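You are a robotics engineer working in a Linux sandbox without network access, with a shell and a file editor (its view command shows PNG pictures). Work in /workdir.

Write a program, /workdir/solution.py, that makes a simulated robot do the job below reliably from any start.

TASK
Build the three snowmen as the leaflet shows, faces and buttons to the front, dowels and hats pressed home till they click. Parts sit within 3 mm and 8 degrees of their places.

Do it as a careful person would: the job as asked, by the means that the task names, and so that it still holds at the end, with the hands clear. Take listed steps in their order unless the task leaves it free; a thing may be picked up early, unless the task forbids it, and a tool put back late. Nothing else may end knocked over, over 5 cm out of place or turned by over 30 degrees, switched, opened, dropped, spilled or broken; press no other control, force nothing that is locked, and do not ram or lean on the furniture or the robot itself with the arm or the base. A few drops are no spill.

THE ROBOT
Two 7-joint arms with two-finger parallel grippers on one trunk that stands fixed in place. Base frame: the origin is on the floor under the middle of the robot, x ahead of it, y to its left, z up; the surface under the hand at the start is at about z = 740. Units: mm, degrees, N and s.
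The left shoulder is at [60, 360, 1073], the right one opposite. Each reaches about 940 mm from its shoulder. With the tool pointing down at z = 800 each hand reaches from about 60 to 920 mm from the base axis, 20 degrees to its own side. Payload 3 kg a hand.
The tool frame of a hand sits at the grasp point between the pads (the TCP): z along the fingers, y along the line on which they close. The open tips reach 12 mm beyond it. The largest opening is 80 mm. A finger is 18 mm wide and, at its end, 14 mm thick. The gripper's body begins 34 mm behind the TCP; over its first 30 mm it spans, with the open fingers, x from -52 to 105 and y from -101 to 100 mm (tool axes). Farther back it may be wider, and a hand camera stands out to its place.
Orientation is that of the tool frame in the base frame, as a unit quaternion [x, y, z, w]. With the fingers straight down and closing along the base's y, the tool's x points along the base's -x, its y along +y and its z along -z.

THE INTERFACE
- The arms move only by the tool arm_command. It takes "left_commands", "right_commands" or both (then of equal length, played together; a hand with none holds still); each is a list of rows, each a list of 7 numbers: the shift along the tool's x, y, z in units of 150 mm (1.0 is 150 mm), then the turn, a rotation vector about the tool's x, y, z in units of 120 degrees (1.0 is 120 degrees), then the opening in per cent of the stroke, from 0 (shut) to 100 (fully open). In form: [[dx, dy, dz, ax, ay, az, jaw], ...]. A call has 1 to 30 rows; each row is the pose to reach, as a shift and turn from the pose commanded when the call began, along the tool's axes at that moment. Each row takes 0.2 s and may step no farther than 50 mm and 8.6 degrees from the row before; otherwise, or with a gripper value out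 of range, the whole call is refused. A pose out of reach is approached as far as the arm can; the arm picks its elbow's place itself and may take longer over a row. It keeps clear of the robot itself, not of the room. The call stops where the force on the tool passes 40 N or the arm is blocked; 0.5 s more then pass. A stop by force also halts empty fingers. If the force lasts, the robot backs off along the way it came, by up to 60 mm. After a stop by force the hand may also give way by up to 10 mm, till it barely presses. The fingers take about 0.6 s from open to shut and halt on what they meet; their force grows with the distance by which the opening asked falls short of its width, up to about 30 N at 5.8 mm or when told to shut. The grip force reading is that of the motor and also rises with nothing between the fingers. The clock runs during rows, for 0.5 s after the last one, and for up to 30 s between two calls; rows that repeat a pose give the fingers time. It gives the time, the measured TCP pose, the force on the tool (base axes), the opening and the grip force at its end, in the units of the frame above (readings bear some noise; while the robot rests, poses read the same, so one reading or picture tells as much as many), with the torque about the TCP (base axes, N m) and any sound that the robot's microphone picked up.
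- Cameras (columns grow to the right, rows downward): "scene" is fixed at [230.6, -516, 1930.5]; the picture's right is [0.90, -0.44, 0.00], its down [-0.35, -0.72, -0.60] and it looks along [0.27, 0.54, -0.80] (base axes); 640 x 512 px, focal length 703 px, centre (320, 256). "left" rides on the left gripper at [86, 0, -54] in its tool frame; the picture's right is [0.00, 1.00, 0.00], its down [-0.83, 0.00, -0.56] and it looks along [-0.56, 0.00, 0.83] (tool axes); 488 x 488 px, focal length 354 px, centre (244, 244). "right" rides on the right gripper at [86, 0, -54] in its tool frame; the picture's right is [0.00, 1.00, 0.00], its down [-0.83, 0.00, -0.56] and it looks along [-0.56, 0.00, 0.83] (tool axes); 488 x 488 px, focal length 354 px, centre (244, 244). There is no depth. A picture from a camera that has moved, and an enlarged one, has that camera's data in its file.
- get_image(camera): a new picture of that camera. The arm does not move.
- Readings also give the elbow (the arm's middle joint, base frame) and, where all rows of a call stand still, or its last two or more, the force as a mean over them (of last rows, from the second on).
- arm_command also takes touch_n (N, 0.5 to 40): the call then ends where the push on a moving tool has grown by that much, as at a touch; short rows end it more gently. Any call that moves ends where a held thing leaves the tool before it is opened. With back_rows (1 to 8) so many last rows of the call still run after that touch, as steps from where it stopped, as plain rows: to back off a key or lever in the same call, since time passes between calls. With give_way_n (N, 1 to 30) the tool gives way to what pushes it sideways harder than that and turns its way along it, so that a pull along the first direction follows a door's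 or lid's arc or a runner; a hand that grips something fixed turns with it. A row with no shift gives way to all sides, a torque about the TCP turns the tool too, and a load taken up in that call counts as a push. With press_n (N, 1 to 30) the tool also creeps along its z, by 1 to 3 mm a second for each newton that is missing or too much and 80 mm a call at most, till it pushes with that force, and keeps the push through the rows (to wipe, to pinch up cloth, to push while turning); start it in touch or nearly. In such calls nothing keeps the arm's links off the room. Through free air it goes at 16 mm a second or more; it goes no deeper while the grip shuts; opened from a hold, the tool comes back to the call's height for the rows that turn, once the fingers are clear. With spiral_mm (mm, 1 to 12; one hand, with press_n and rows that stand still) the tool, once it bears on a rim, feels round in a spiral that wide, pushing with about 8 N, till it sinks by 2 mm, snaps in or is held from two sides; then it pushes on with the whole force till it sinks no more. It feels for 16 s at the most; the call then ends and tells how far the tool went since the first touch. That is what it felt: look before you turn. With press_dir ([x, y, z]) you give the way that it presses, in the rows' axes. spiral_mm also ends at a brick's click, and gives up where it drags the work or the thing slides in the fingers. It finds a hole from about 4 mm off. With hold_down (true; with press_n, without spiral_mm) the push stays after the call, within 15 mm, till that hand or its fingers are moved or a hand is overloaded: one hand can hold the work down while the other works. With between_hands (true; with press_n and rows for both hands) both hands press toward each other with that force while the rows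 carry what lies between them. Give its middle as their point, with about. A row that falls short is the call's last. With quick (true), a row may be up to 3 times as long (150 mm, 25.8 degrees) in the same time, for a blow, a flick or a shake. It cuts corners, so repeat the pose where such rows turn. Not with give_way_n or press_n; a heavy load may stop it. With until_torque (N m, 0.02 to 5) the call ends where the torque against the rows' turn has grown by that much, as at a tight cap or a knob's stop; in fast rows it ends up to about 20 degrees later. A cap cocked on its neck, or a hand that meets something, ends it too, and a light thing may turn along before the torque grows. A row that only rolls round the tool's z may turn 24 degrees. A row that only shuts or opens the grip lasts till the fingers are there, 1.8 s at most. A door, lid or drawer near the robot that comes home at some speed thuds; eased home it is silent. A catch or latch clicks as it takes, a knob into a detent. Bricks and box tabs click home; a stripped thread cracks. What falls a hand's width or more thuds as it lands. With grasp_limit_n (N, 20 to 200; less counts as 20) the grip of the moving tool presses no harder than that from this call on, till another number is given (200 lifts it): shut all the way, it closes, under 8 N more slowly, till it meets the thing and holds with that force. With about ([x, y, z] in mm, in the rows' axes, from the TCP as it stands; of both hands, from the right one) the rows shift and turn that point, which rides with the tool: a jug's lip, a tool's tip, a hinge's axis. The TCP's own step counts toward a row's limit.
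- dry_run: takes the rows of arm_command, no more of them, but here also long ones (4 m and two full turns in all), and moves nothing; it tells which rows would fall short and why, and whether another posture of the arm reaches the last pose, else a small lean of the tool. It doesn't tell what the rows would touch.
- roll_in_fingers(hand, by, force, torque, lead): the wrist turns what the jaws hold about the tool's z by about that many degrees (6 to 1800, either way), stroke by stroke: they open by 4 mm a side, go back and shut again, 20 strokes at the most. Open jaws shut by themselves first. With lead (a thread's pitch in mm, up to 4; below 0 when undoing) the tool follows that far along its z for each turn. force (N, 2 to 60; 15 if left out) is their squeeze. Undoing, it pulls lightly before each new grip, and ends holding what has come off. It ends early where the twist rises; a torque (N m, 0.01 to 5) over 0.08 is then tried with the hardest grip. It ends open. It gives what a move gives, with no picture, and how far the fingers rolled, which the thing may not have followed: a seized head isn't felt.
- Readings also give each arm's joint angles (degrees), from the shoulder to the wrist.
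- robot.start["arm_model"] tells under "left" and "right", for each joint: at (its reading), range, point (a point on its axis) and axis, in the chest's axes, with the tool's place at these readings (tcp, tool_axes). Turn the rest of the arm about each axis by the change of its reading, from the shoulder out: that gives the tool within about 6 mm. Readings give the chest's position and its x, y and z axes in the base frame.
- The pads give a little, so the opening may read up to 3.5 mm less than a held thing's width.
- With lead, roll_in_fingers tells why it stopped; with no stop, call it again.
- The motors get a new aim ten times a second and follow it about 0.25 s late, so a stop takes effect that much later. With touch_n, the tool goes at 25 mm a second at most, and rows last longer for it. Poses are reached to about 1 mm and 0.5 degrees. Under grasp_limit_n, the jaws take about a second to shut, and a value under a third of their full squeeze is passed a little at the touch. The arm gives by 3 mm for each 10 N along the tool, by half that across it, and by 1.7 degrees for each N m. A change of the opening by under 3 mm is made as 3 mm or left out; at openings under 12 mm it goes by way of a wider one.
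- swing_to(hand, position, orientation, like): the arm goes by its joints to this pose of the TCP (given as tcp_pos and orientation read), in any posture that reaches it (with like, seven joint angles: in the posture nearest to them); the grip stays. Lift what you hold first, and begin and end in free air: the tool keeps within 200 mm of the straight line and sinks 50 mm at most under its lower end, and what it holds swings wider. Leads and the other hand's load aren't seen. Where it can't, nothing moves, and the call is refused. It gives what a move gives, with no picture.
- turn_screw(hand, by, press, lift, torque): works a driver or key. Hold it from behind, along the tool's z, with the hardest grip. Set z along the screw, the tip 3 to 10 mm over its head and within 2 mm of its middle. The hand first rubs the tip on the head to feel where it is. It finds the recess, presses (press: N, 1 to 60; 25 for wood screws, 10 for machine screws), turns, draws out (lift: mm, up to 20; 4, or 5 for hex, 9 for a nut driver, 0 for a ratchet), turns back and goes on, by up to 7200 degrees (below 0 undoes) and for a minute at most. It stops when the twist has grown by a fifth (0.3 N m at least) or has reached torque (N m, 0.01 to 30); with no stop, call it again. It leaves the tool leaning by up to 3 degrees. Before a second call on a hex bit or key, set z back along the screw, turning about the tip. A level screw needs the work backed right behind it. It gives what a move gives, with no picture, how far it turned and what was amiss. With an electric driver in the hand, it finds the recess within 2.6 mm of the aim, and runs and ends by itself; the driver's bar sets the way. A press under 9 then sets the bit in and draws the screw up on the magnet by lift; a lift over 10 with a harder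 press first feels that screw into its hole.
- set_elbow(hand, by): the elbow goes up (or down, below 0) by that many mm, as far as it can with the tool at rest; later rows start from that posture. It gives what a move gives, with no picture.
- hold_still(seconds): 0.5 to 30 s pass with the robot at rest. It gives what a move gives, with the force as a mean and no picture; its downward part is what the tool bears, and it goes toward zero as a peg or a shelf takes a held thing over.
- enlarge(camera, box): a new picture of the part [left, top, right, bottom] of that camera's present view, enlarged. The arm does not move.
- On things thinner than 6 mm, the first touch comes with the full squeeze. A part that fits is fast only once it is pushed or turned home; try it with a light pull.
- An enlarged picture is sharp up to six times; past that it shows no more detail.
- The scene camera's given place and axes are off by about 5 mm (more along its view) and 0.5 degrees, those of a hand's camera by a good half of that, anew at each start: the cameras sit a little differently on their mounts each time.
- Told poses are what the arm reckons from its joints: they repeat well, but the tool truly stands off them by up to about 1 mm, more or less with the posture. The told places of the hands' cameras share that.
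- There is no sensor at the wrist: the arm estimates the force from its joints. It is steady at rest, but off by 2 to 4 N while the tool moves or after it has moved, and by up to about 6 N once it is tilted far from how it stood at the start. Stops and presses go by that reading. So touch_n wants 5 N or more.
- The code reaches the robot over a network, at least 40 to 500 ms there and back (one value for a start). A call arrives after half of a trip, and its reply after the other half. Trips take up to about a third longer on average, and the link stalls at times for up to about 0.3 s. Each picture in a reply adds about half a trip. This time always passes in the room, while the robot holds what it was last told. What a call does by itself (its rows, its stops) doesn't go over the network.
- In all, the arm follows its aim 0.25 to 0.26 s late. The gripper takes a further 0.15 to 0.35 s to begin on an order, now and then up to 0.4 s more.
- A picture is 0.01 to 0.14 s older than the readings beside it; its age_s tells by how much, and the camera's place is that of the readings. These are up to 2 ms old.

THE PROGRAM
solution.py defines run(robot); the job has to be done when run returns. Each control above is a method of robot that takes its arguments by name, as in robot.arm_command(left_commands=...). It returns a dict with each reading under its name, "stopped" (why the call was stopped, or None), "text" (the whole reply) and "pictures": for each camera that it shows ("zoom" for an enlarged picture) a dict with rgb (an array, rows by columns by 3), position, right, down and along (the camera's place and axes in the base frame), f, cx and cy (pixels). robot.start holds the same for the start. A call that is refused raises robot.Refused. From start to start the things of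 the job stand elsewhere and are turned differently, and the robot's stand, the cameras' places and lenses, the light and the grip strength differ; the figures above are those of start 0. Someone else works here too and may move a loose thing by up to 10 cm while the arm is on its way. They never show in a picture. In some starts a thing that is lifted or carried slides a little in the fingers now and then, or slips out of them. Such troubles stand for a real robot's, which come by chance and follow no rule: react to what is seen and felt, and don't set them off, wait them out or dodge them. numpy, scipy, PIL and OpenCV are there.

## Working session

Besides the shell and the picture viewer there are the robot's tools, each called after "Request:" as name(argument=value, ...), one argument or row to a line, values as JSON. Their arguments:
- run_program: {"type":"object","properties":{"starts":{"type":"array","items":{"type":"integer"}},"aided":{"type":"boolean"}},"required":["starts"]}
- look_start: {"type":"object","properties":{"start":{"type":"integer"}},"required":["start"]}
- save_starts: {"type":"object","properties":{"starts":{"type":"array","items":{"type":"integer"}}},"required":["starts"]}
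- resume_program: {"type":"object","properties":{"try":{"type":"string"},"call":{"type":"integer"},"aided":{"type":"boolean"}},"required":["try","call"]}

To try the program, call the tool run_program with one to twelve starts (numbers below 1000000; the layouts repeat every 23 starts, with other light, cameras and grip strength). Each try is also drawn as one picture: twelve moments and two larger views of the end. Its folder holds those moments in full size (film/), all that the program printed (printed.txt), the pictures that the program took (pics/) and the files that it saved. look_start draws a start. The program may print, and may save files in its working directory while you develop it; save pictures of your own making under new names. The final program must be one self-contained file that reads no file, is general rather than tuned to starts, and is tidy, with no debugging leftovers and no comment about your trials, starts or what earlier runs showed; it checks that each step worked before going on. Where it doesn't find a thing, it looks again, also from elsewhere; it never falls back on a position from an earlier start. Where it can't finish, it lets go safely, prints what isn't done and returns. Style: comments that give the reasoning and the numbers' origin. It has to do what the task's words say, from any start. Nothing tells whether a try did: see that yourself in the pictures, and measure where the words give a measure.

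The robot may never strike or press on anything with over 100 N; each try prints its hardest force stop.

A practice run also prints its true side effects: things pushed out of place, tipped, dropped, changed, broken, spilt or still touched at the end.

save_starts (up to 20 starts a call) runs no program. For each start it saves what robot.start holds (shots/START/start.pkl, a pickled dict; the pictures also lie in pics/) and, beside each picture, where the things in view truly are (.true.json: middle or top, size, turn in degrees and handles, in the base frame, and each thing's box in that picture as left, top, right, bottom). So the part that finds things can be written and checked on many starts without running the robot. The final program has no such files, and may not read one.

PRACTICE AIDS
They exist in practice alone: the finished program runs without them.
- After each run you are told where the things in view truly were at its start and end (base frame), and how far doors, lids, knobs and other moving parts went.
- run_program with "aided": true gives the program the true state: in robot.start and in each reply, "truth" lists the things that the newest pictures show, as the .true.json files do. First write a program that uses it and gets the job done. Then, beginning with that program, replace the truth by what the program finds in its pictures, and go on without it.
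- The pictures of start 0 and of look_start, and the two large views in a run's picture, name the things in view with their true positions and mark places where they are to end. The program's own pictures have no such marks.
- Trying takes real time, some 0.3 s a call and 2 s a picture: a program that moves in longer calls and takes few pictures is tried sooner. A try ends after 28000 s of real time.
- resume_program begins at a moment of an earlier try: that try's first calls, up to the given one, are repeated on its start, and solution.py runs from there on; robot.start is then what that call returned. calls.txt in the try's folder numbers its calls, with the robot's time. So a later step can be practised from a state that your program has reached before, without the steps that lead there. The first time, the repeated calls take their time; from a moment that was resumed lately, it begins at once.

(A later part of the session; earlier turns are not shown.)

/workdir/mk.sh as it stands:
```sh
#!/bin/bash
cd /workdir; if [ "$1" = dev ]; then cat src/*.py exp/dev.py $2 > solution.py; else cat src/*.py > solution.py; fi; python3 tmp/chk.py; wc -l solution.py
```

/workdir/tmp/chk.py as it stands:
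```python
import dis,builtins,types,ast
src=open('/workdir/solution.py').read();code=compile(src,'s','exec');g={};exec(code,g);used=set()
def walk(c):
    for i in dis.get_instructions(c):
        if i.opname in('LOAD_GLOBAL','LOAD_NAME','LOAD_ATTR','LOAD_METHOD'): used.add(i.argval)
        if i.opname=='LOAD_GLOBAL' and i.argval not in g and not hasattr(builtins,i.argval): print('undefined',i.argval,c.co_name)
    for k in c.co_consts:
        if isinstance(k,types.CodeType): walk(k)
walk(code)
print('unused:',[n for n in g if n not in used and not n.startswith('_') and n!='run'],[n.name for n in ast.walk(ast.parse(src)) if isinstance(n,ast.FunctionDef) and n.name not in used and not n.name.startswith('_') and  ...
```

Request:
run_program(
  starts=[107,101,100,113,114,115,116,117,118,119,120,121],
  aided=true,
)

```text
start 107: the program ran to its end; ended at 1006 s after 682 calls; force stops 0; side effects: none; picture: runs/030_start107/film.png
truly, at the start (base frame, mm): red buttoned ball middle [660.0, 506.0, 774.0], turned -52.0 degrees; red buttoned belly middle [553.0, 418.0, 769.0], turned -21.0 degrees; red scarf ring middle [745.0, 126.0, 760.0], turned -90.0 degrees; red cheeked head middle [705.0, 591.0, 756.0], turned -23.0 degrees; green buttoned ball middle [405.0, 497.0, 761.0], turned 48.0 degrees; green buttoned belly middle [611.0, 602.0, 757.0], turned 116.0 degrees; green scarf ring middle [745.0, 56.0, 760.0], turned -90.0 degrees; green cheeked head middle [743.0, 494.0, 763.0], turned 39.0 degrees; blue buttoned ball middle [711.0, 412.0, 767.0], turned 60.0 degrees; blue buttoned belly middle [828.0, 290.0, 756.0], turned 156.0 degrees; blue scarf ring middle [745.0, 196.0, 760.0], turned -90.0 degrees; blue cheeked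 head middle [572.0, 526.0, 761.0], turned -117.0 degrees; red tipped dowel middle [745.0, -194.0, 830.0], turned -90.0 degrees; red banded hat middle [601.0, -241.0, 762.0], turned 22.0 degrees; green tipped dowel middle [745.0, -254.0, 822.0], turned -90.0 degrees; green banded hat middle [595.0, -84.0, 761.0], turned -90.0 degrees
truly, at the end (base frame, mm): red buttoned ball middle [600.0, 211.0, 794.0], turned -91.0 degrees; red buttoned belly middle [600.0, 211.0, 839.0], turned -90.0 degrees; red scarf ring middle [601.0, 211.0, 863.0], turned -125.0 degrees; red cheeked head middle [595.0, 211.0, 883.0], turned -91.0 degrees; green buttoned ball middle [601.0, 121.0, 790.0], turned -93.0 degrees; green buttoned belly middle [601.0, 121.0, 828.0], turned -91.0 degrees; green scarf ring middle [600.0, 121.0, 850.0], turned -59.0 degrees; green cheeked head middle [595.0, 121.0, 868.0], turned -90.0 degrees; blue buttoned ball middle [600.0, 38.0, 787.0], turned -88.0 degrees; blue buttoned belly middle [600.0, 38.0, 819.0], turned -89.0 degrees; blue scarf ring middle [600.0, 38.0, 837.0], turned -109.0 degrees; blue cheeked head middle [595.0, 38.0, 854.0], turned -92.0 degrees; red banded hat middle [600.0, 210.0, 913.0], turned 100.0 degrees; green banded hat middle [600.0, 121.0, 894.0], turned -54.0 degrees; blue banded hat middle [599.0, 38.0, 877.0], turned 24.0 degrees; stock room door middle [635.0, -668.0, 999.0], turned to 92.0 degrees (shut 0.0, open 100.0)
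truly, parts that move: stock room door turns from 0 (shut) to 100 (open) degrees: 92 at the start, 92 to 92 on the way, 92 at the end
The green hat: the snowman leans
The blue hat: the snowman leans
All three snowmen are built.

start 101: the program ran to its end; ended at 1091 s after 677 calls; force stops 0; side effects: none; picture: runs/030_start101/film.png
truly, at the start (base frame, mm): red buttoned ball middle [700.0, 443.0, 774.0], turned -138.0 degrees; red buttoned belly middle [495.0, 131.0, 760.0], turned -137.0 degrees; red scarf ring middle [795.0, 126.0, 760.0], turned -90.0 degrees; red cheeked head middle [688.0, 345.0, 765.0], turned 175.0 degrees; green buttoned ball middle [545.0, 224.0, 770.0], turned 46.0 degrees; green buttoned belly middle [830.0, 539.0, 766.0], turned 50.0 degrees; green scarf ring middle [795.0, 56.0, 760.0], turned -90.0 degrees; green cheeked head middle [792.0, 612.0, 754.0], turned -127.0 degrees; blue buttoned ball middle [781.0, 343.0, 767.0], turned 54.0 degrees; blue buttoned belly middle [783.0, 407.0, 764.0], turned 85.0 degrees; blue scarf ring middle [795.0, 196.0, 760.0], turned -90.0 degrees; blue cheeked head middle [563.0, 494.0, 761.0], turned -53.0 degrees; red tipped dowel middle [795.0, -194.0, 830.0], turned -90.0 degrees; red banded hat middle [645.0, -220.0, 762.0], turned 42.0 degrees; green tipped dowel middle [795.0, -254.0, 822.0], turned -90.0 degrees; green banded hat middle [645.0, -84.0, 761.0], turned -90.0 degrees
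truly, at the end (base frame, mm): red buttoned ball middle [650.0, 211.0, 794.0], turned -90.0 degrees; red buttoned belly middle [650.0, 211.0, 839.0], turned -90.0 degrees; red scarf ring middle [650.0, 211.0, 863.0], turned -126.0 degrees; red cheeked head middle [644.0, 211.0, 883.0], turned -90.0 degrees; green buttoned ball middle [649.0, 121.0, 790.0], turned -91.0 degrees; green buttoned belly middle [649.0, 121.0, 828.0], turned -91.0 degrees; green scarf ring middle [649.0, 121.0, 850.0], turned -116.0 degrees; green cheeked head middle [644.0, 120.0, 868.0], turned -91.0 degrees; blue buttoned ball middle [649.0, 38.0, 787.0], turned -90.0 degrees; blue buttoned belly middle [650.0, 38.0, 819.0], turned -89.0 degrees; blue scarf ring middle [650.0, 37.0, 837.0], turned -112.0 degrees; blue cheeked head middle [644.0, 38.0, 854.0], turned -91.0 degrees; red banded hat middle [650.0, 210.0, 913.0], turned 105.0 degrees; green banded hat middle [649.0, 120.0, 894.0], turned -46.0 degrees; blue tipped dowel middle [650.0, 38.0, 815.0], turned -57.0 degrees; blue banded hat middle [650.0, 38.0, 876.0], turned -66.0 degrees
The red hat: the snowman leans
The green hat: the snowman leans
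All three snowmen are built.

start 100: the program ran to its end; ended at 1441 s after 817 calls; force stops 0; side effects: none; picture: runs/030_start100/film.png
truly, at the start (base frame, mm): red buttoned ball middle [660.0, 408.0, 774.0], turned 28.0 degrees; red buttoned belly middle [503.0, 300.0, 769.0], turned 75.0 degrees; red scarf ring middle [745.0, 126.0, 760.0], turned -90.0 degrees; red cheeked head middle [629.0, 588.0, 756.0], turned -59.0 degrees; green buttoned ball middle [520.0, 219.0, 770.0], turned -170.0 degrees; green buttoned belly middle [701.0, 598.0, 757.0], turned -111.0 degrees; green scarf ring middle [745.0, 56.0, 760.0], turned -90.0 degrees; green cheeked head middle [656.0, 332.0, 763.0], turned -45.0 degrees; blue buttoned ball middle [763.0, 444.0, 767.0], turned 90.0 degrees; blue buttoned belly middle [719.0, 269.0, 764.0], turned 141.0 degrees; blue scarf ring middle [745.0, 196.0, 760.0], turned -90.0 degrees; blue cheeked head middle [448.0, 418.0, 751.0], turned -138.0 degrees; red tipped dowel middle [745.0, -194.0, 830.0], turned -90.0 degrees; red banded hat middle [615.0, -234.0, 762.0], turned -90.0 degrees; green tipped dowel middle [745.0, -254.0, 822.0], turned -90.0 degrees; green banded hat middle [595.0, -84.0, 761.0], turned -90.0 degrees
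truly, at the end (base frame, mm): red buttoned ball middle [600.0, 211.0, 794.0], turned -89.0 degrees; red buttoned belly middle [600.0, 211.0, 839.0], turned -90.0 degrees; red scarf ring middle [600.0, 211.0, 863.0], turned -126.0 degrees; red cheeked head middle [594.0, 211.0, 883.0], turned -90.0 degrees; green buttoned ball middle [601.0, 121.0, 790.0], turned -90.0 degrees; green buttoned belly middle [600.0, 121.0, 828.0], turned -88.0 degrees; green scarf ring middle [600.0, 121.0, 850.0], turned -50.0 degrees; green cheeked head middle [595.0, 121.0, 868.0], turned -90.0 degrees; blue buttoned ball middle [601.0, 38.0, 787.0], turned -90.0 degrees; blue buttoned belly middle [600.0, 38.0, 819.0], turned -90.0 degrees; blue scarf ring middle [599.0, 38.0, 837.0], turned -122.0 degrees; blue cheeked head middle [594.0, 38.0, 854.0], turned -89.0 degrees; red banded hat middle [600.0, 211.0, 913.0], turned -11.0 degrees; green banded hat middle [600.0, 122.0, 894.0], turned -52.0 degrees; blue banded hat middle [599.0, 38.0, 877.0], turned -80.0 degrees; stock room door middle [635.0, -668.0, 999.0], turned to 92.0 degrees (shut 0.0, open 100.0)
truly, parts that move: stock room door turns from 0 (shut) to 100 (open) degrees: 92 at the start, 92 to 92 on the way, 92 at the end
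While looking for the blue ball: no free way for the arm
The red hat: the snowman leans
The green hat: the snowman leans
All three snowmen are built.

start 113: the program ran to its end; ended at 1445 s after 795 calls; force stops 0; side effects: none; picture: runs/030_start113/film.png
truly, at the start (base frame, mm): red buttoned ball middle [634.0, 592.0, 765.0], turned -155.0 degrees; red buttoned belly middle [365.0, 166.0, 762.0], turned -100.0 degrees; red scarf ring middle [745.0, 126.0, 760.0], turned -90.0 degrees; red cheeked head middle [722.0, 415.0, 765.0], turned 37.0 degrees; green buttoned ball middle [491.0, 415.0, 770.0], turned 65.0 degrees; green buttoned belly middle [725.0, 623.0, 757.0], turned -18.0 degrees; green scarf ring middle [745.0, 56.0, 760.0], turned -90.0 degrees; green cheeked head middle [653.0, 461.0, 763.0], turned -80.0 degrees; blue buttoned ball middle [681.0, 320.0, 767.0], turned 151.0 degrees; blue buttoned belly middle [635.0, 398.0, 764.0], turned 99.0 degrees; blue scarf ring middle [745.0, 196.0, 760.0], turned -90.0 degrees; blue cheeked head middle [503.0, 516.0, 761.0], turned -90.0 degrees; red tipped dowel middle [745.0, -194.0, 830.0], turned -90.0 degrees; red banded hat middle [615.0, -234.0, 762.0], turned -90.0 degrees; green tipped dowel middle [745.0, -254.0, 822.0], turned -90.0 degrees; green banded hat middle [607.0, -103.0, 761.0], turned 21.0 degrees
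truly, at the end (base frame, mm): red buttoned ball middle [601.0, 211.0, 794.0], turned -89.0 degrees; red buttoned belly middle [601.0, 211.0, 839.0], turned -90.0 degrees; red scarf ring middle [601.0, 211.0, 863.0], turned -126.0 degrees; red cheeked head middle [595.0, 211.0, 883.0], turned -89.0 degrees; green buttoned ball middle [600.0, 121.0, 790.0], turned -91.0 degrees; green buttoned belly middle [601.0, 121.0, 828.0], turned -90.0 degrees; green scarf ring middle [601.0, 121.0, 850.0], turned -62.0 degrees; green cheeked head middle [596.0, 121.0, 868.0], turned -90.0 degrees; blue buttoned ball middle [600.0, 38.0, 787.0], turned -90.0 degrees; blue buttoned belly middle [601.0, 37.0, 819.0], turned -90.0 degrees; blue scarf ring middle [600.0, 38.0, 837.0], turned -100.0 degrees; blue cheeked head middle [596.0, 38.0, 854.0], turned -90.0 degrees; red banded hat middle [601.0, 211.0, 913.0], turned -11.0 degrees; green banded hat middle [600.0, 121.0, 894.0], turned 42.0 degrees; blue banded hat middle [601.0, 38.0, 877.0], turned -82.0 degrees; stock room door middle [635.0, -668.0, 999.0], turned to 92.0 degrees (shut 0.0, open 100.0)
truly, parts that move: stock room door turns from 0 (shut) to 100 (open) degrees: 92 at the start, 92 to 92 on the way, 92 at the end
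The green belly: stopped (left hand): the held thing left the tool; the commanded pose is now the measured one
The red hat: the snowman leans
The green hat: it is no longer where it was
The blue hat: the snowman leans
All three snowmen are built.

start 114: the program ran to its end; ended at 1135 s after 723 calls; force stops 0; side effects: none; picture: runs/030_start114/film.png
truly, at the start (base frame, mm): red buttoned ball middle [756.0, 693.0, 765.0], turned 153.0 degrees; red buttoned belly middle [419.0, 359.0, 760.0], turned -165.0 degrees; red scarf ring middle [745.0, 226.0, 760.0], turned -90.0 degrees; red cheeked head middle [634.0, 684.0, 756.0], turned 2.0 degrees; green buttoned ball middle [592.0, 434.0, 770.0], turned -84.0 degrees; green buttoned belly middle [871.0, 441.0, 757.0], turned 76.0 degrees; green scarf ring middle [745.0, 156.0, 760.0], turned -90.0 degrees; green cheeked head middle [747.0, 451.0, 763.0], turned -104.0 degrees; blue buttoned ball middle [737.0, 368.0, 767.0], turned -147.0 degrees; blue buttoned belly middle [783.0, 543.0, 764.0], turned 128.0 degrees; blue scarf ring middle [745.0, 296.0, 760.0], turned -90.0 degrees; blue cheeked head middle [502.0, 550.0, 761.0], turned 63.0 degrees; red tipped dowel middle [745.0, -94.0, 830.0], turned -90.0 degrees; red banded hat middle [615.0, -134.0, 762.0], turned -90.0 degrees; green tipped dowel middle [745.0, -154.0, 822.0], turned -90.0 degrees; green banded hat middle [577.0, 26.0, 761.0], turned 105.0 degrees
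truly, at the end (base frame, mm): red buttoned ball middle [599.0, 311.0, 794.0], turned -90.0 degrees; red buttoned belly middle [599.0, 311.0, 839.0], turned -91.0 degrees; red scarf ring middle [599.0, 312.0, 863.0], turned -67.0 degrees; red cheeked head middle [593.0, 312.0, 883.0], turned -90.0 degrees; green buttoned ball middle [599.0, 221.0, 790.0], turned -90.0 degrees; green buttoned belly middle [599.0, 221.0, 828.0], turned -90.0 degrees; green scarf ring middle [600.0, 221.0, 850.0], turned -107.0 degrees; green cheeked head middle [594.0, 221.0, 868.0], turned -90.0 degrees; blue buttoned ball middle [599.0, 138.0, 787.0], turned -89.0 degrees; blue buttoned belly middle [599.0, 138.0, 819.0], turned -90.0 degrees; blue scarf ring middle [600.0, 138.0, 837.0], turned -101.0 degrees; blue cheeked head middle [595.0, 138.0, 854.0], turned -89.0 degrees; red banded hat middle [599.0, 313.0, 913.0], turned -11.0 degrees; green banded hat middle [600.0, 222.0, 894.0], turned 20.0 degrees; blue banded hat middle [600.0, 139.0, 877.0], turned -67.0 degrees; stock room door lever middle [347.0, -558.0, 1021.0], turned to -0.0 degrees (shut 0.0, open 40.0)
truly, parts that move: stock room door lever turns from 0 (shut) to 40 (open) degrees: -0 at the start, -0 to -0 on the way, -0 at the end; stock room door turns from 0 (shut) to 100 (open) degrees: 92 at the start, 92 to 92 on the way, 92 at the end
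The red hat: the snowman leans
The green hat: the snowman leans
All three snowmen are built.

start 115: the program ran to its end; ended at 1284 s after 689 calls; force stops 0; side effects: none; picture: runs/030_start115/film.png
truly, at the start (base frame, mm): red buttoned ball middle [660.0, 556.0, 774.0], turned -52.0 degrees; red buttoned belly middle [511.0, 280.0, 769.0], turned 79.0 degrees; red scarf ring middle [745.0, 176.0, 760.0], turned -90.0 degrees; red cheeked head middle [634.0, 403.0, 765.0], turned 162.0 degrees; green buttoned ball middle [526.0, 444.0, 770.0], turned -106.0 degrees; green buttoned belly middle [762.0, 634.0, 757.0], turned 167.0 degrees; green scarf ring middle [745.0, 106.0, 760.0], turned -90.0 degrees; green cheeked head middle [636.0, 662.0, 754.0], turned -156.0 degrees; blue buttoned ball middle [681.0, 326.0, 767.0], turned -167.0 degrees; blue buttoned belly middle [704.0, 382.0, 764.0], turned -13.0 degrees; blue scarf ring middle [745.0, 246.0, 760.0], turned -90.0 degrees; blue cheeked head middle [551.0, 378.0, 761.0], turned -53.0 degrees; red tipped dowel middle [745.0, -144.0, 830.0], turned -90.0 degrees; red banded hat middle [615.0, -184.0, 762.0], turned -90.0 degrees; green tipped dowel middle [745.0, -204.0, 822.0], turned -90.0 degrees; green banded hat middle [595.0, -34.0, 761.0], turned -90.0 degrees
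truly, at the end (base frame, mm): red buttoned ball middle [600.0, 261.0, 794.0], turned -90.0 degrees; red buttoned belly middle [600.0, 261.0, 839.0], turned -90.0 degrees; red scarf ring middle [600.0, 261.0, 863.0], turned -52.0 degrees; red cheeked head middle [594.0, 261.0, 883.0], turned -90.0 degrees; green buttoned ball middle [600.0, 171.0, 790.0], turned -92.0 degrees; green buttoned belly middle [600.0, 172.0, 828.0], turned -90.0 degrees; green scarf ring middle [600.0, 171.0, 850.0], turned -69.0 degrees; green cheeked head middle [595.0, 171.0, 868.0], turned -89.0 degrees; blue buttoned ball middle [600.0, 88.0, 787.0], turned -90.0 degrees; blue buttoned belly middle [600.0, 88.0, 819.0], turned -90.0 degrees; blue scarf ring middle [600.0, 88.0, 837.0], turned -102.0 degrees; blue cheeked head middle [594.0, 89.0, 854.0], turned -90.0 degrees; red banded hat middle [599.0, 261.0, 913.0], turned -87.0 degrees; green banded hat middle [600.0, 171.0, 894.0], turned -40.0 degrees; blue banded hat middle [600.0, 89.0, 877.0], turned -64.0 degrees; stock room door middle [635.0, -618.0, 999.0], turned to 92.0 degrees (shut 0.0, open 100.0)
truly, parts that move: stock room door turns from 0 (shut) to 100 (open) degrees: 92 at the start, 92 to 92 on the way, 92 at the end
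The blue ball: it cannot be put there as it is held
While setting down the blue ball: it cannot be put there as it is held
The red head: it is no longer where it was
The green hat: the snowman leans
The blue hat: the snowman leans
All three snowmen are built.

start 116: the program ran to its end; ended at 1175 s after 706 calls; force stops 0; side effects: none; picture: runs/030_start116/film.png
truly, at the start (base frame, mm): red buttoned ball middle [687.0, 602.0, 774.0], turned -178.0 degrees; red buttoned belly middle [562.0, 341.0, 769.0], turned -139.0 degrees; red scarf ring middle [795.0, 176.0, 760.0], turned -90.0 degrees; red cheeked head middle [705.0, 404.0, 765.0], turned 87.0 degrees; green buttoned ball middle [462.0, 476.0, 761.0], turned 109.0 degrees; green buttoned belly middle [775.0, 560.0, 766.0], turned -59.0 degrees; green scarf ring middle [795.0, 106.0, 760.0], turned -90.0 degrees; green cheeked head middle [881.0, 394.0, 753.0], turned 95.0 degrees; blue buttoned ball middle [756.0, 324.0, 767.0], turned 3.0 degrees; blue buttoned belly middle [818.0, 452.0, 764.0], turned 109.0 degrees; blue scarf ring middle [795.0, 246.0, 760.0], turned -90.0 degrees; blue cheeked head middle [539.0, 562.0, 761.0], turned -99.0 degrees; red tipped dowel middle [795.0, -144.0, 830.0], turned -90.0 degrees; red banded hat middle [665.0, -184.0, 762.0], turned -90.0 degrees; green tipped dowel middle [795.0, -204.0, 822.0], turned -90.0 degrees; green banded hat middle [645.0, -34.0, 761.0], turned -90.0 degrees
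truly, at the end (base frame, mm): red buttoned ball middle [650.0, 261.0, 794.0], turned -89.0 degrees; red buttoned belly middle [649.0, 261.0, 839.0], turned -90.0 degrees; red scarf ring middle [649.0, 261.0, 863.0], turned -119.0 degrees; red cheeked head middle [645.0, 261.0, 883.0], turned -90.0 degrees; green buttoned ball middle [651.0, 171.0, 790.0], turned -90.0 degrees; green buttoned belly middle [651.0, 171.0, 828.0], turned -90.0 degrees; green scarf ring middle [650.0, 171.0, 850.0], turned -49.0 degrees; green cheeked head middle [645.0, 171.0, 868.0], turned -87.0 degrees; blue buttoned ball middle [651.0, 88.0, 787.0], turned -90.0 degrees; blue buttoned belly middle [651.0, 88.0, 819.0], turned -89.0 degrees; blue scarf ring middle [651.0, 88.0, 837.0], turned -112.0 degrees; blue cheeked head middle [646.0, 89.0, 854.0], turned -89.0 degrees; red banded hat middle [650.0, 260.0, 913.0], turned -119.0 degrees; green banded hat middle [650.0, 171.0, 894.0], turned -41.0 degrees; blue tipped dowel middle [651.0, 88.0, 815.0], turned -76.0 degrees; blue banded hat middle [651.0, 88.0, 876.0], turned -87.0 degrees
While looking for the blue belly: no free way for the arm
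The green hat: the snowman leans
All three snowmen are built.

start 117: the program ran to its end; ended at 1023 s after 638 calls; force stops 0; side effects: none; picture: runs/030_start117/film.png
truly, at the start (base frame, mm): red buttoned ball middle [752.0, 328.0, 774.0], turned 127.0 degrees; red buttoned belly middle [537.0, 358.0, 769.0], turned -150.0 degrees; red scarf ring middle [745.0, 176.0, 760.0], turned -90.0 degrees; red cheeked head middle [775.0, 429.0, 765.0], turned -44.0 degrees; green buttoned ball middle [491.0, 550.0, 770.0], turned -79.0 degrees; green buttoned belly middle [775.0, 536.0, 766.0], turned 34.0 degrees; green scarf ring middle [745.0, 106.0, 760.0], turned -90.0 degrees; green cheeked head middle [770.0, 592.0, 763.0], turned -90.0 degrees; blue buttoned ball middle [686.0, 644.0, 758.0], turned -17.0 degrees; blue buttoned belly middle [639.0, 459.0, 764.0], turned -26.0 degrees; blue scarf ring middle [745.0, 246.0, 760.0], turned -90.0 degrees; blue cheeked head middle [606.0, 381.0, 761.0], turned -53.0 degrees; red tipped dowel middle [745.0, -144.0, 830.0], turned -90.0 degrees; red banded hat middle [597.0, -168.0, 762.0], turned 179.0 degrees; green tipped dowel middle [745.0, -204.0, 822.0], turned -90.0 degrees; green banded hat middle [595.0, -34.0, 761.0], turned -90.0 degrees
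truly, at the end (base frame, mm): red buttoned ball middle [600.0, 261.0, 794.0], turned -91.0 degrees; red buttoned belly middle [600.0, 261.0, 839.0], turned -90.0 degrees; red scarf ring middle [600.0, 261.0, 863.0], turned -48.0 degrees; red cheeked head middle [594.0, 261.0, 883.0], turned -90.0 degrees; green buttoned ball middle [600.0, 171.0, 790.0], turned -90.0 degrees; green buttoned belly middle [599.0, 171.0, 828.0], turned -90.0 degrees; green scarf ring middle [599.0, 171.0, 850.0], turned -60.0 degrees; green cheeked head middle [594.0, 171.0, 868.0], turned -90.0 degrees; blue buttoned ball middle [600.0, 88.0, 787.0], turned -90.0 degrees; blue buttoned belly middle [600.0, 88.0, 819.0], turned -90.0 degrees; blue scarf ring middle [599.0, 88.0, 837.0], turned -104.0 degrees; blue cheeked head middle [594.0, 88.0, 854.0], turned -89.0 degrees; red banded hat middle [599.0, 262.0, 913.0], turned 159.0 degrees; green banded hat middle [599.0, 170.0, 894.0], turned -49.0 degrees; blue banded hat middle [599.0, 88.0, 877.0], turned 130.0 degrees; stock room door middle [635.0, -618.0, 999.0], turned to 92.0 degrees (shut 0.0, open 100.0)
truly, parts that move: stock room door turns from 0 (shut) to 100 (open) degrees: 92 at the start, 92 to 92 on the way, 92 at the end
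The green ball: it has slipped out
The blue hat: the snowman leans
All three snowmen are built.

start 118: the program ran to its end; ended at 1271 s after 746 calls; force stops 0; side effects: none; picture: runs/030_start118/film.png
truly, at the start (base frame, mm): red buttoned ball middle [770.0, 456.0, 774.0], turned -77.0 degrees; red buttoned belly middle [422.0, 260.0, 760.0], turned -85.0 degrees; red scarf ring middle [745.0, 126.0, 760.0], turned -90.0 degrees; red cheeked head middle [712.0, 594.0, 756.0], turned 159.0 degrees; green buttoned ball middle [497.0, 152.0, 770.0], turned 23.0 degrees; green buttoned belly middle [627.0, 406.0, 766.0], turned -168.0 degrees; green scarf ring middle [745.0, 56.0, 760.0], turned -90.0 degrees; green cheeked head middle [686.0, 302.0, 763.0], turned -50.0 degrees; blue buttoned ball middle [769.0, 285.0, 767.0], turned -172.0 degrees; blue buttoned belly middle [769.0, 390.0, 764.0], turned -168.0 degrees; blue scarf ring middle [745.0, 196.0, 760.0], turned -90.0 degrees; blue cheeked head middle [532.0, 343.0, 761.0], turned -109.0 degrees; red tipped dowel middle [745.0, -194.0, 830.0], turned -90.0 degrees; red banded hat middle [615.0, -234.0, 762.0], turned -90.0 degrees; green tipped dowel middle [745.0, -254.0, 822.0], turned -90.0 degrees; green banded hat middle [575.0, -105.0, 761.0], turned 140.0 degrees
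truly, at the end (base frame, mm): red buttoned ball middle [599.0, 211.0, 794.0], turned -89.0 degrees; red buttoned belly middle [599.0, 210.0, 839.0], turned -89.0 degrees; red scarf ring middle [600.0, 211.0, 863.0], turned -119.0 degrees; red cheeked head middle [594.0, 211.0, 883.0], turned -89.0 degrees; green buttoned ball middle [600.0, 121.0, 790.0], turned -89.0 degrees; green buttoned belly middle [600.0, 121.0, 828.0], turned -89.0 degrees; green scarf ring middle [600.0, 122.0, 850.0], turned -56.0 degrees; green cheeked head middle [595.0, 122.0, 868.0], turned -89.0 degrees; blue buttoned ball middle [601.0, 38.0, 787.0], turned -89.0 degrees; blue buttoned belly middle [601.0, 38.0, 819.0], turned -90.0 degrees; blue scarf ring middle [601.0, 38.0, 837.0], turned -93.0 degrees; blue cheeked head middle [595.0, 38.0, 854.0], turned -88.0 degrees; red banded hat middle [600.0, 210.0, 913.0], turned 35.0 degrees; green banded hat middle [600.0, 122.0, 894.0], turned 114.0 degrees; blue tipped dowel middle [600.0, 38.0, 815.0], turned -77.0 degrees; blue banded hat middle [600.0, 38.0, 877.0], turned -105.0 degrees
While looking for the red hat: the robot refuses the way
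While looking for the red hat: no place for the camera
The green hat: the snowman leans
All three snowmen are built.

start 119: the program ran to its end; ended at 1172 s after 802 calls; force stops 0; side effects: none; picture: runs/030_start119/film.png
truly, at the start (base frame, mm): red buttoned ball middle [744.0, 545.0, 774.0], turned 101.0 degrees; red buttoned belly middle [615.0, 438.0, 769.0], turned -17.0 degrees; red scarf ring middle [795.0, 126.0, 760.0], turned -90.0 degrees; red cheeked head middle [782.0, 344.0, 765.0], turned 105.0 degrees; green buttoned ball middle [539.0, 503.0, 770.0], turned 137.0 degrees; green buttoned belly middle [826.0, 513.0, 766.0], turned 160.0 degrees; green scarf ring middle [795.0, 56.0, 760.0], turned -90.0 degrees; green cheeked head middle [693.0, 350.0, 763.0], turned 62.0 degrees; blue buttoned ball middle [884.0, 348.0, 758.0], turned -75.0 degrees; blue buttoned belly middle [710.0, 421.0, 764.0], turned -52.0 degrees; blue scarf ring middle [795.0, 196.0, 760.0], turned -90.0 degrees; blue cheeked head middle [581.0, 367.0, 761.0], turned -168.0 degrees; red tipped dowel middle [795.0, -194.0, 830.0], turned -90.0 degrees; red banded hat middle [665.0, -234.0, 762.0], turned -90.0 degrees; green tipped dowel middle [795.0, -254.0, 822.0], turned -90.0 degrees; green banded hat middle [645.0, -84.0, 761.0], turned -90.0 degrees
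truly, at the end (base frame, mm): red buttoned ball middle [650.0, 211.0, 794.0], turned -89.0 degrees; red buttoned belly middle [650.0, 211.0, 839.0], turned -89.0 degrees; red scarf ring middle [650.0, 211.0, 863.0], turned -115.0 degrees; red cheeked head middle [644.0, 211.0, 883.0], turned -90.0 degrees; green buttoned ball middle [650.0, 122.0, 790.0], turned -91.0 degrees; green buttoned belly middle [649.0, 121.0, 828.0], turned -90.0 degrees; green scarf ring middle [650.0, 121.0, 850.0], turned -133.0 degrees; green cheeked head middle [644.0, 122.0, 868.0], turned -91.0 degrees; blue buttoned ball middle [649.0, 39.0, 787.0], turned -90.0 degrees; blue buttoned belly middle [649.0, 39.0, 819.0], turned -91.0 degrees; blue scarf ring middle [649.0, 39.0, 837.0], turned -83.0 degrees; blue cheeked head middle [643.0, 38.0, 854.0], turned -90.0 degrees; red banded hat middle [650.0, 211.0, 913.0], turned -12.0 degrees; green banded hat middle [649.0, 121.0, 894.0], turned -43.0 degrees; blue banded hat middle [649.0, 38.0, 877.0], turned -57.0 degrees; stock room door lever middle [397.0, -658.0, 1021.0], turned to -0.0 degrees (shut 0.0, open 40.0)
truly, parts that move: stock room door lever turns from 0 (shut) to 40 (open) degrees: -0 at the start, -0 to -0 on the way, -0 at the end
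The red scarf: it sits 2.4 mm high and 0 degrees turned
The green scarf: it is not on its snowman
The blue head is not to be found.
The green hat: the snowman leans
The blue hat: the snowman leans
The red hat: the snowman leans
All three snowmen are built.

start 120: the program ran to its end; ended at 1181 s after 759 calls; force stops 0; side effects: none; picture: runs/030_start120/film.png
truly, at the start (base frame, mm): red buttoned ball middle [684.0, 644.0, 765.0], turned 71.0 degrees; red buttoned belly middle [560.0, 343.0, 769.0], turned 173.0 degrees; red scarf ring middle [795.0, 176.0, 760.0], turned -90.0 degrees; red cheeked head middle [723.0, 537.0, 765.0], turned -114.0 degrees; green buttoned ball middle [612.0, 545.0, 770.0], turned -91.0 degrees; green buttoned belly middle [778.0, 391.0, 766.0], turned 0.0 degrees; green scarf ring middle [795.0, 106.0, 760.0], turned -90.0 degrees; green cheeked head middle [753.0, 452.0, 763.0], turned -139.0 degrees; blue buttoned ball middle [844.0, 383.0, 767.0], turned -102.0 degrees; blue buttoned belly middle [841.0, 652.0, 755.0], turned 174.0 degrees; blue scarf ring middle [795.0, 246.0, 760.0], turned -90.0 degrees; blue cheeked head middle [548.0, 445.0, 761.0], turned -62.0 degrees; red tipped dowel middle [795.0, -144.0, 830.0], turned -90.0 degrees; red banded hat middle [665.0, -184.0, 762.0], turned -90.0 degrees; green tipped dowel middle [795.0, -204.0, 822.0], turned -90.0 degrees; green banded hat middle [645.0, -34.0, 761.0], turned -90.0 degrees
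truly, at the end (base frame, mm): red buttoned ball middle [649.0, 262.0, 794.0], turned -89.0 degrees; red buttoned belly middle [649.0, 262.0, 839.0], turned -89.0 degrees; red scarf ring middle [649.0, 261.0, 863.0], turned -120.0 degrees; red cheeked head middle [643.0, 261.0, 883.0], turned -89.0 degrees; green buttoned ball middle [650.0, 172.0, 790.0], turned -89.0 degrees; green buttoned belly middle [650.0, 172.0, 828.0], turned -90.0 degrees; green scarf ring middle [650.0, 172.0, 850.0], turned -57.0 degrees; green cheeked head middle [645.0, 171.0, 868.0], turned -90.0 degrees; blue buttoned ball middle [650.0, 88.0, 787.0], turned -90.0 degrees; blue buttoned belly middle [650.0, 88.0, 819.0], turned -89.0 degrees; blue scarf ring middle [650.0, 88.0, 837.0], turned -120.0 degrees; blue cheeked head middle [645.0, 89.0, 854.0], turned -89.0 degrees; red banded hat middle [649.0, 262.0, 913.0], turned 31.0 degrees; green banded hat middle [650.0, 171.0, 894.0], turned -58.0 degrees; blue banded hat middle [649.0, 89.0, 877.0], turned -76.0 degrees; stock room door middle [685.0, -618.0, 999.0], turned to 92.0 degrees (shut 0.0, open 100.0)
truly, parts that move: stock room door turns from 0 (shut) to 100 (open) degrees: 92 at the start, 92 to 92 on the way, 92 at the end
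The red hat: the snowman leans
The green hat: the snowman leans
The blue hat: the snowman leans
The blue hat: the snowman leans
All three snowmen are built.

start 121: the program ran to its end; ended at 1442 s after 949 calls; force stops 0; side effects: none; picture: runs/030_start121/film.png
truly, at the start (base frame, mm): red buttoned ball middle [715.0, 568.0, 774.0], turned 139.0 degrees; red buttoned belly middle [537.0, 463.0, 769.0], turned 114.0 degrees; red scarf ring middle [795.0, 226.0, 760.0], turned -90.0 degrees; red cheeked head middle [825.0, 511.0, 765.0], turned 29.0 degrees; green buttoned ball middle [537.0, 301.0, 770.0], turned 138.0 degrees; green buttoned belly middle [668.0, 687.0, 757.0], turned 102.0 degrees; green scarf ring middle [795.0, 156.0, 760.0], turned -90.0 degrees; green cheeked head middle [888.0, 410.0, 754.0], turned 148.0 degrees; blue buttoned ball middle [806.0, 693.0, 758.0], turned 67.0 degrees; blue buttoned belly middle [797.0, 433.0, 764.0], turned 128.0 degrees; blue scarf ring middle [795.0, 296.0, 760.0], turned -90.0 degrees; blue cheeked head middle [638.0, 524.0, 761.0], turned -129.0 degrees; red tipped dowel middle [795.0, -94.0, 830.0], turned -90.0 degrees; red banded hat middle [665.0, -134.0, 762.0], turned -90.0 degrees; green tipped dowel middle [795.0, -154.0, 822.0], turned -90.0 degrees; green banded hat middle [645.0, 16.0, 761.0], turned -90.0 degrees
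truly, at the end (base frame, mm): red buttoned ball middle [650.0, 310.0, 794.0], turned -90.0 degrees; red buttoned belly middle [650.0, 310.0, 839.0], turned -90.0 degrees; red scarf ring middle [650.0, 310.0, 863.0], turned -62.0 degrees; red cheeked head middle [644.0, 310.0, 883.0], turned -89.0 degrees; green buttoned ball middle [649.0, 220.0, 790.0], turned -93.0 degrees; green buttoned belly middle [649.0, 220.0, 828.0], turned -90.0 degrees; green scarf ring middle [650.0, 220.0, 850.0], turned -60.0 degrees; green cheeked head middle [644.0, 220.0, 868.0], turned -90.0 degrees; blue buttoned ball middle [650.0, 137.0, 787.0], turned -89.0 degrees; blue buttoned belly middle [650.0, 136.0, 819.0], turned -91.0 degrees; blue scarf ring middle [650.0, 136.0, 837.0], turned -93.0 degrees; blue cheeked head middle [645.0, 136.0, 854.0], turned -91.0 degrees; red banded hat middle [650.0, 310.0, 913.0], turned -1.0 degrees; green banded hat middle [650.0, 220.0, 894.0], turned 41.0 degrees; blue banded hat middle [650.0, 136.0, 877.0], turned -110.0 degrees; stock room door middle [685.0, -568.0, 999.0], turned to 92.0 degrees (shut 0.0, open 100.0)
truly, parts that move: stock room door turns from 0 (shut) to 100 (open) degrees: 92 at the start, 92 to 92 on the way, 92 at the end
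The red hat: the snowman leans
The green hat: the snowman leans
The blue hat: the snowman leans
All three snowmen are built.
```

```bash
cd /workdir; ./mk.sh > /dev/null; for s in 107 101 100 113 114 116 117 120; do echo == $s; awk '/INJECT/{f=1} f{print} /set_down/{f=0}' runs/030_start$s/dev.txt | cut -c1-130 | grep -v gauge_hold; done; python3 tmp/t82.py 030 | tail -12
```

```text
== 107
INJECT red belly [552.5 416.8 770.9] seeing
[134-138] t201 approach cost 45.1
[139-142] t206 approach cost 43.9
   call 145 arm_command stopped: stopped in row 2 (left hand): the force on the tool changed  []
[145-147] t213 release green ball [440.  165.5 763.5] tilt 90.1 yaw 45.5 | T [438.0, 168.0, 764.0] 90 -45.0
[134-147] t213 set_down 
INJECT blue head [577.1 524.  761.5] blind
[262-263] t388 approach cost 1.1
   call 266 arm_command stopped: stopped in row 2 (left hand): the force on the tool changed  []
   call 267 arm_command stopped: stopped in row 1 (left hand): the force on the tool changed  []
[268-270] t396 approach cost 1.1
   call 273 arm_command stopped: stopped in row 2 (left hand): the force on the tool changed  []
[273-275] t403 release blue ball?~ [540.8 405.4 766.4] tilt 0.6 yaw 74.9 | T [599.0, 38.0, 787.0] 0 -89.0
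[262-275] t403 set_down 
== 101
INJECT blue head [566.3 497.2 761.5] seeing
[132-134] t206 approach cost 1.5
[135-136] t208 approach cost 3.3
   call 139 arm_command stopped: stopped in row 2 (left hand): the force on the tool changed  []
[139-141] t217 release green ball [490.2 384.4 761. ] tilt 0.2 yaw 104.9 | T [489.0, 383.0, 761.0] 0 105.0
[132-141] t217 set_down 
INJECT blue head [567.  496.9 761.6] blind
[188-190] t301 approach cost 3.1
   call 193 arm_command stopped: stopped in row 2 (left hand): the force on the tool changed  []
   call 194 arm_command stopped: stopped in row 1 (left hand): the force on the tool changed  []
[195-196] t309 approach cost 24.8
   call 199 arm_command stopped: stopped in row 2 (left hand): the force on the tool changed  []
[199-201] t316 release blue ball [490.1 384.9 757.4] tilt 0.2 yaw 120.2 | T [490.0, 384.0, 758.0] 0 116.0
[188-201] t316 set_down 
== 100
INJECT blue head [448.2 423.6 752.6] seeing
[124-125] t204 approach cost 1.6
[126-127] t207 approach cost 1.1
   call 130 arm_command stopped: stopped in row 2 (left hand): the force on the tool changed  []
[130-132] t215 release red ball?~ [540.3 504.5 773.5] tilt 0.1 yaw 75.2 | T [540.0, 505.0, 774.0] 0 80.0
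[124-132] t215 set_down 
INJECT green ball [504.2 298.9 770.7] blind
[173-175] t298 approach cost 2.0
   call 178 arm_command stopped: stopped in row 1 (left hand): the force on the tool changed  []
   call 179 arm_command stopped: stopped in row 1 (left hand): the force on the tool changed  []
[180-181] t306 approach cost 2.6
   call 184 arm_command stopped: stopped in row 2 (left hand): the force on the tool changed  []
[184-186] t316 release green ball [559.4 405.3 769.9] tilt 0.1 yaw -134.9 | T [558.0, 406.0, 770.0] 0 -135.0
[173-186] t316 set_down 
== 113
INJECT green ball [490.8 415.3 770.9] seeing
[114-115] t194 approach cost 1.7
[116-118] t199 approach cost 3.6
[121-123] t208 release red ball?~ [420.1 284.3 764.5] tilt 0.1 yaw 120.1 | T [420.0, 285.0, 765.0] 0 145.0
[114-123] t208 set_down 
INJECT blue head [508.1 516.  761.5] blind
[271-275] t500 approach cost 6.1
   call 278 arm_command stopped: stopped in row 2 (left hand): the force on the tool changed  []
   call 279 arm_command stopped: stopped in row 1 (left hand): the force on the tool changed  []
[280-282] t511 approach cost 4.4
   call 285 arm_command stopped: stopped in row 2 (left hand): the force on the tool changed  []
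   call 286 arm_command stopped: stopped in row 1 (left hand): the force on the tool changed  []
[286-288] t521 release blue ball?~ [419.8 224.6 757.4] tilt 0.3 yaw 165.0 | T [599.0, 38.0, 787.0] 0 -90.0
[271-288] t521 set_down 
== 114
INJECT blue head [498.  550.5 761.4] seeing
[115-117] t161 approach cost 2.4
[118-121] t167 approach cost 4.1
   call 124 arm_command stopped: stopped in row 2 (left hand): the force on the tool changed  []
[124-126] t175 release red ball?~ [399.2 624.6 764.5] tilt 0.1 yaw 75.0 | T [398.0, 626.0, 765.0] 0 64.0
[115-126] t175 set_down 
INJECT blue head [497.7 550.9 761.6] blind
[164-165] t244 approach cost 2.3
   call 168 arm_command stopped: stopped in row 2 (left hand): the force on the tool changed  []
   call 169 arm_command stopped: stopped in row 1 (left hand): the force on the tool changed  []
[170-172] t253 approach cost 2.8
   call 175 arm_command stopped: stopped in row 2 (left hand): the force on the tool changed  []
[175-177] t261 release green ball [440.1 224.6 760.9] tilt 0.0 yaw -45.0 | T [440.0, 226.0, 761.0] 0 -41.0
[164-177] t261 set_down 
== 116
INJECT red belly [560.9 341.9 771.2] seeing
[116-117] t175 approach cost 1.6
[118-120] t179 approach cost 0.6
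   call 123 arm_command stopped: stopped in row 2 (left hand): the force on the tool changed  []
[123-125] t186 release red ball?~ [469.8 154.5 764.5] tilt 0.2 yaw 150.0 | T [470.0, 155.0, 765.0] 0 164.0
[116-125] t186 set_down 
INJECT red belly [562.4 340.9 769.9] blind
[171-175] t280 approach cost 59.4
   call 178 arm_command stopped: stopped in row 1 (left hand): the force on the tool changed  []
   call 179 arm_command stopped: stopped in row 1 (left hand): the force on the tool changed  []
[180-181] t287 approach cost 44.6
   call 184 arm_command stopped: stopped in row 2 (left hand): the force on the tool changed  []
[184-186] t295 release green ball [470.2 154.5 763.5] tilt 89.9 yaw 90.1 | T [470.0, 154.0, 763.0] 90 -180.0
[171-186] t295 set_down 
== 117
INJECT red head [779.2 432.8 766.2] seeing
[132-134] t207 approach TROUBLE it has slipped out
[132-134] t207 set_down TROUBLE it has slipped out
INJECT red head [780.  432.5 765.7] blind
[173-174] t271 approach cost 15.3
   call 177 arm_command stopped: stopped in row 2 (left hand): the force on the tool changed  []
   call 178 arm_command stopped: stopped in row 1 (left hand): the force on the tool changed  []
[179-180] t280 approach cost 2.8
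   call 183 arm_command stopped: stopped in row 2 (left hand): the force on the tool changed  []
[183-185] t287 release green ball [540.4 534.4 769.9] tilt 0.1 yaw -120.2 | T [541.0, 534.0, 770.0] 0 -122.0
[173-185] t287 set_down 
== 120
INJECT blue head [552.7 448.1 761.5] seeing
[134-135] t203 approach cost 1.8
[136-138] t207 approach cost 1.9
   call 141 arm_command stopped: stopped in row 2 (left hand): the force on the tool changed  []
[141-143] t214 release green ball [468.6 234.5 760.9] tilt 0.1 yaw 179.9 | T [468.0, 234.0, 761.0] 0 179.0
[134-143] t214 set_down 
INJECT blue head [553.3 446.6 761.6] blind
[251-252] t397 approach cost 1.6
   call 255 arm_command stopped: stopped in row 2 (left hand): the force on the tool changed  []
   call 256 arm_command stopped: stopped in row 1 (left hand): the force on the tool changed  []
[257-258] t404 approach cost 1.1
   call 261 arm_command stopped: stopped in row 2 (left hand): the force on the tool changed  []
[261-263] t412 release green belly [468.3 534.5 757. ] tilt 0.4 yaw 75.2 | T [468.0, 535.0, 757.0] 0 75.0
[251-263] t412 set_down 
030_start121 742 green head at [-161.  278.] tilt 42.0 -> 42 moved [-4. -2.  4.] tool [-137, -20, 1] axis_y 0.04
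030_start113 308 green belly at [-181.  140.] tilt 90.1 -> 90 moved [-4.  0.  0.] tool [75, 54, 0] axis_y 0.00
030_start121 512 green head at [-162.  339.] tilt 138.0 -> 142 moved [-3. -3. -4.] tool [-75, -18, -3] axis_y -0.64
030_start100 648 blue head at [-60. 281.] tilt 42.3 -> 42 moved [-3.  3.  4.] tool [168, -20, -1] axis_y -0.10
030_start107 345 blue belly?~ at [-60. 281.] tilt 41.7 -> 41 moved [-0.  5.  0.] tool [-159, -24, -3] axis_y 0.17
030_start121 599 green head at [-201.  358.] tilt 112.8 -> 113 moved [7. 6. 4.] tool [135, -16, 0] axis_y -0.03
030_start121 661 green head at [-161.  258.] tilt 112.8 -> 114 moved [-1. 10.  4.] tool [165, 43, 0] axis_y -0.00
030_start114 309 green belly at [-161.  202.] tilt 89.9 -> 90 moved [-26.  24.   0.] tool [-135, -36, 0] axis_y 0.00
030_start113 354 green belly at [-181.  119.] tilt 89.8 -> 90 moved [ 39. -11.   0.] tool [75, 54, 0] axis_y -0.01
030_start121 532 green head at [-182.  339.] tilt 67.0 -> 139 moved [-60. -24.  -4.] tool [178, -26, 1] axis_y -0.02
030_start113 329 green belly at [-181.  100.] tilt 42.0 -> 180 moved [ -45. -116.   -2.] tool [80, 48, 2] axis_y -0.01
030_start116 537 blue belly?~ at [-181.  160.] tilt 42.0 -> 0 moved [ 181. -246.   63.] tool [93, 52, 1] axis_y -0.31
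```

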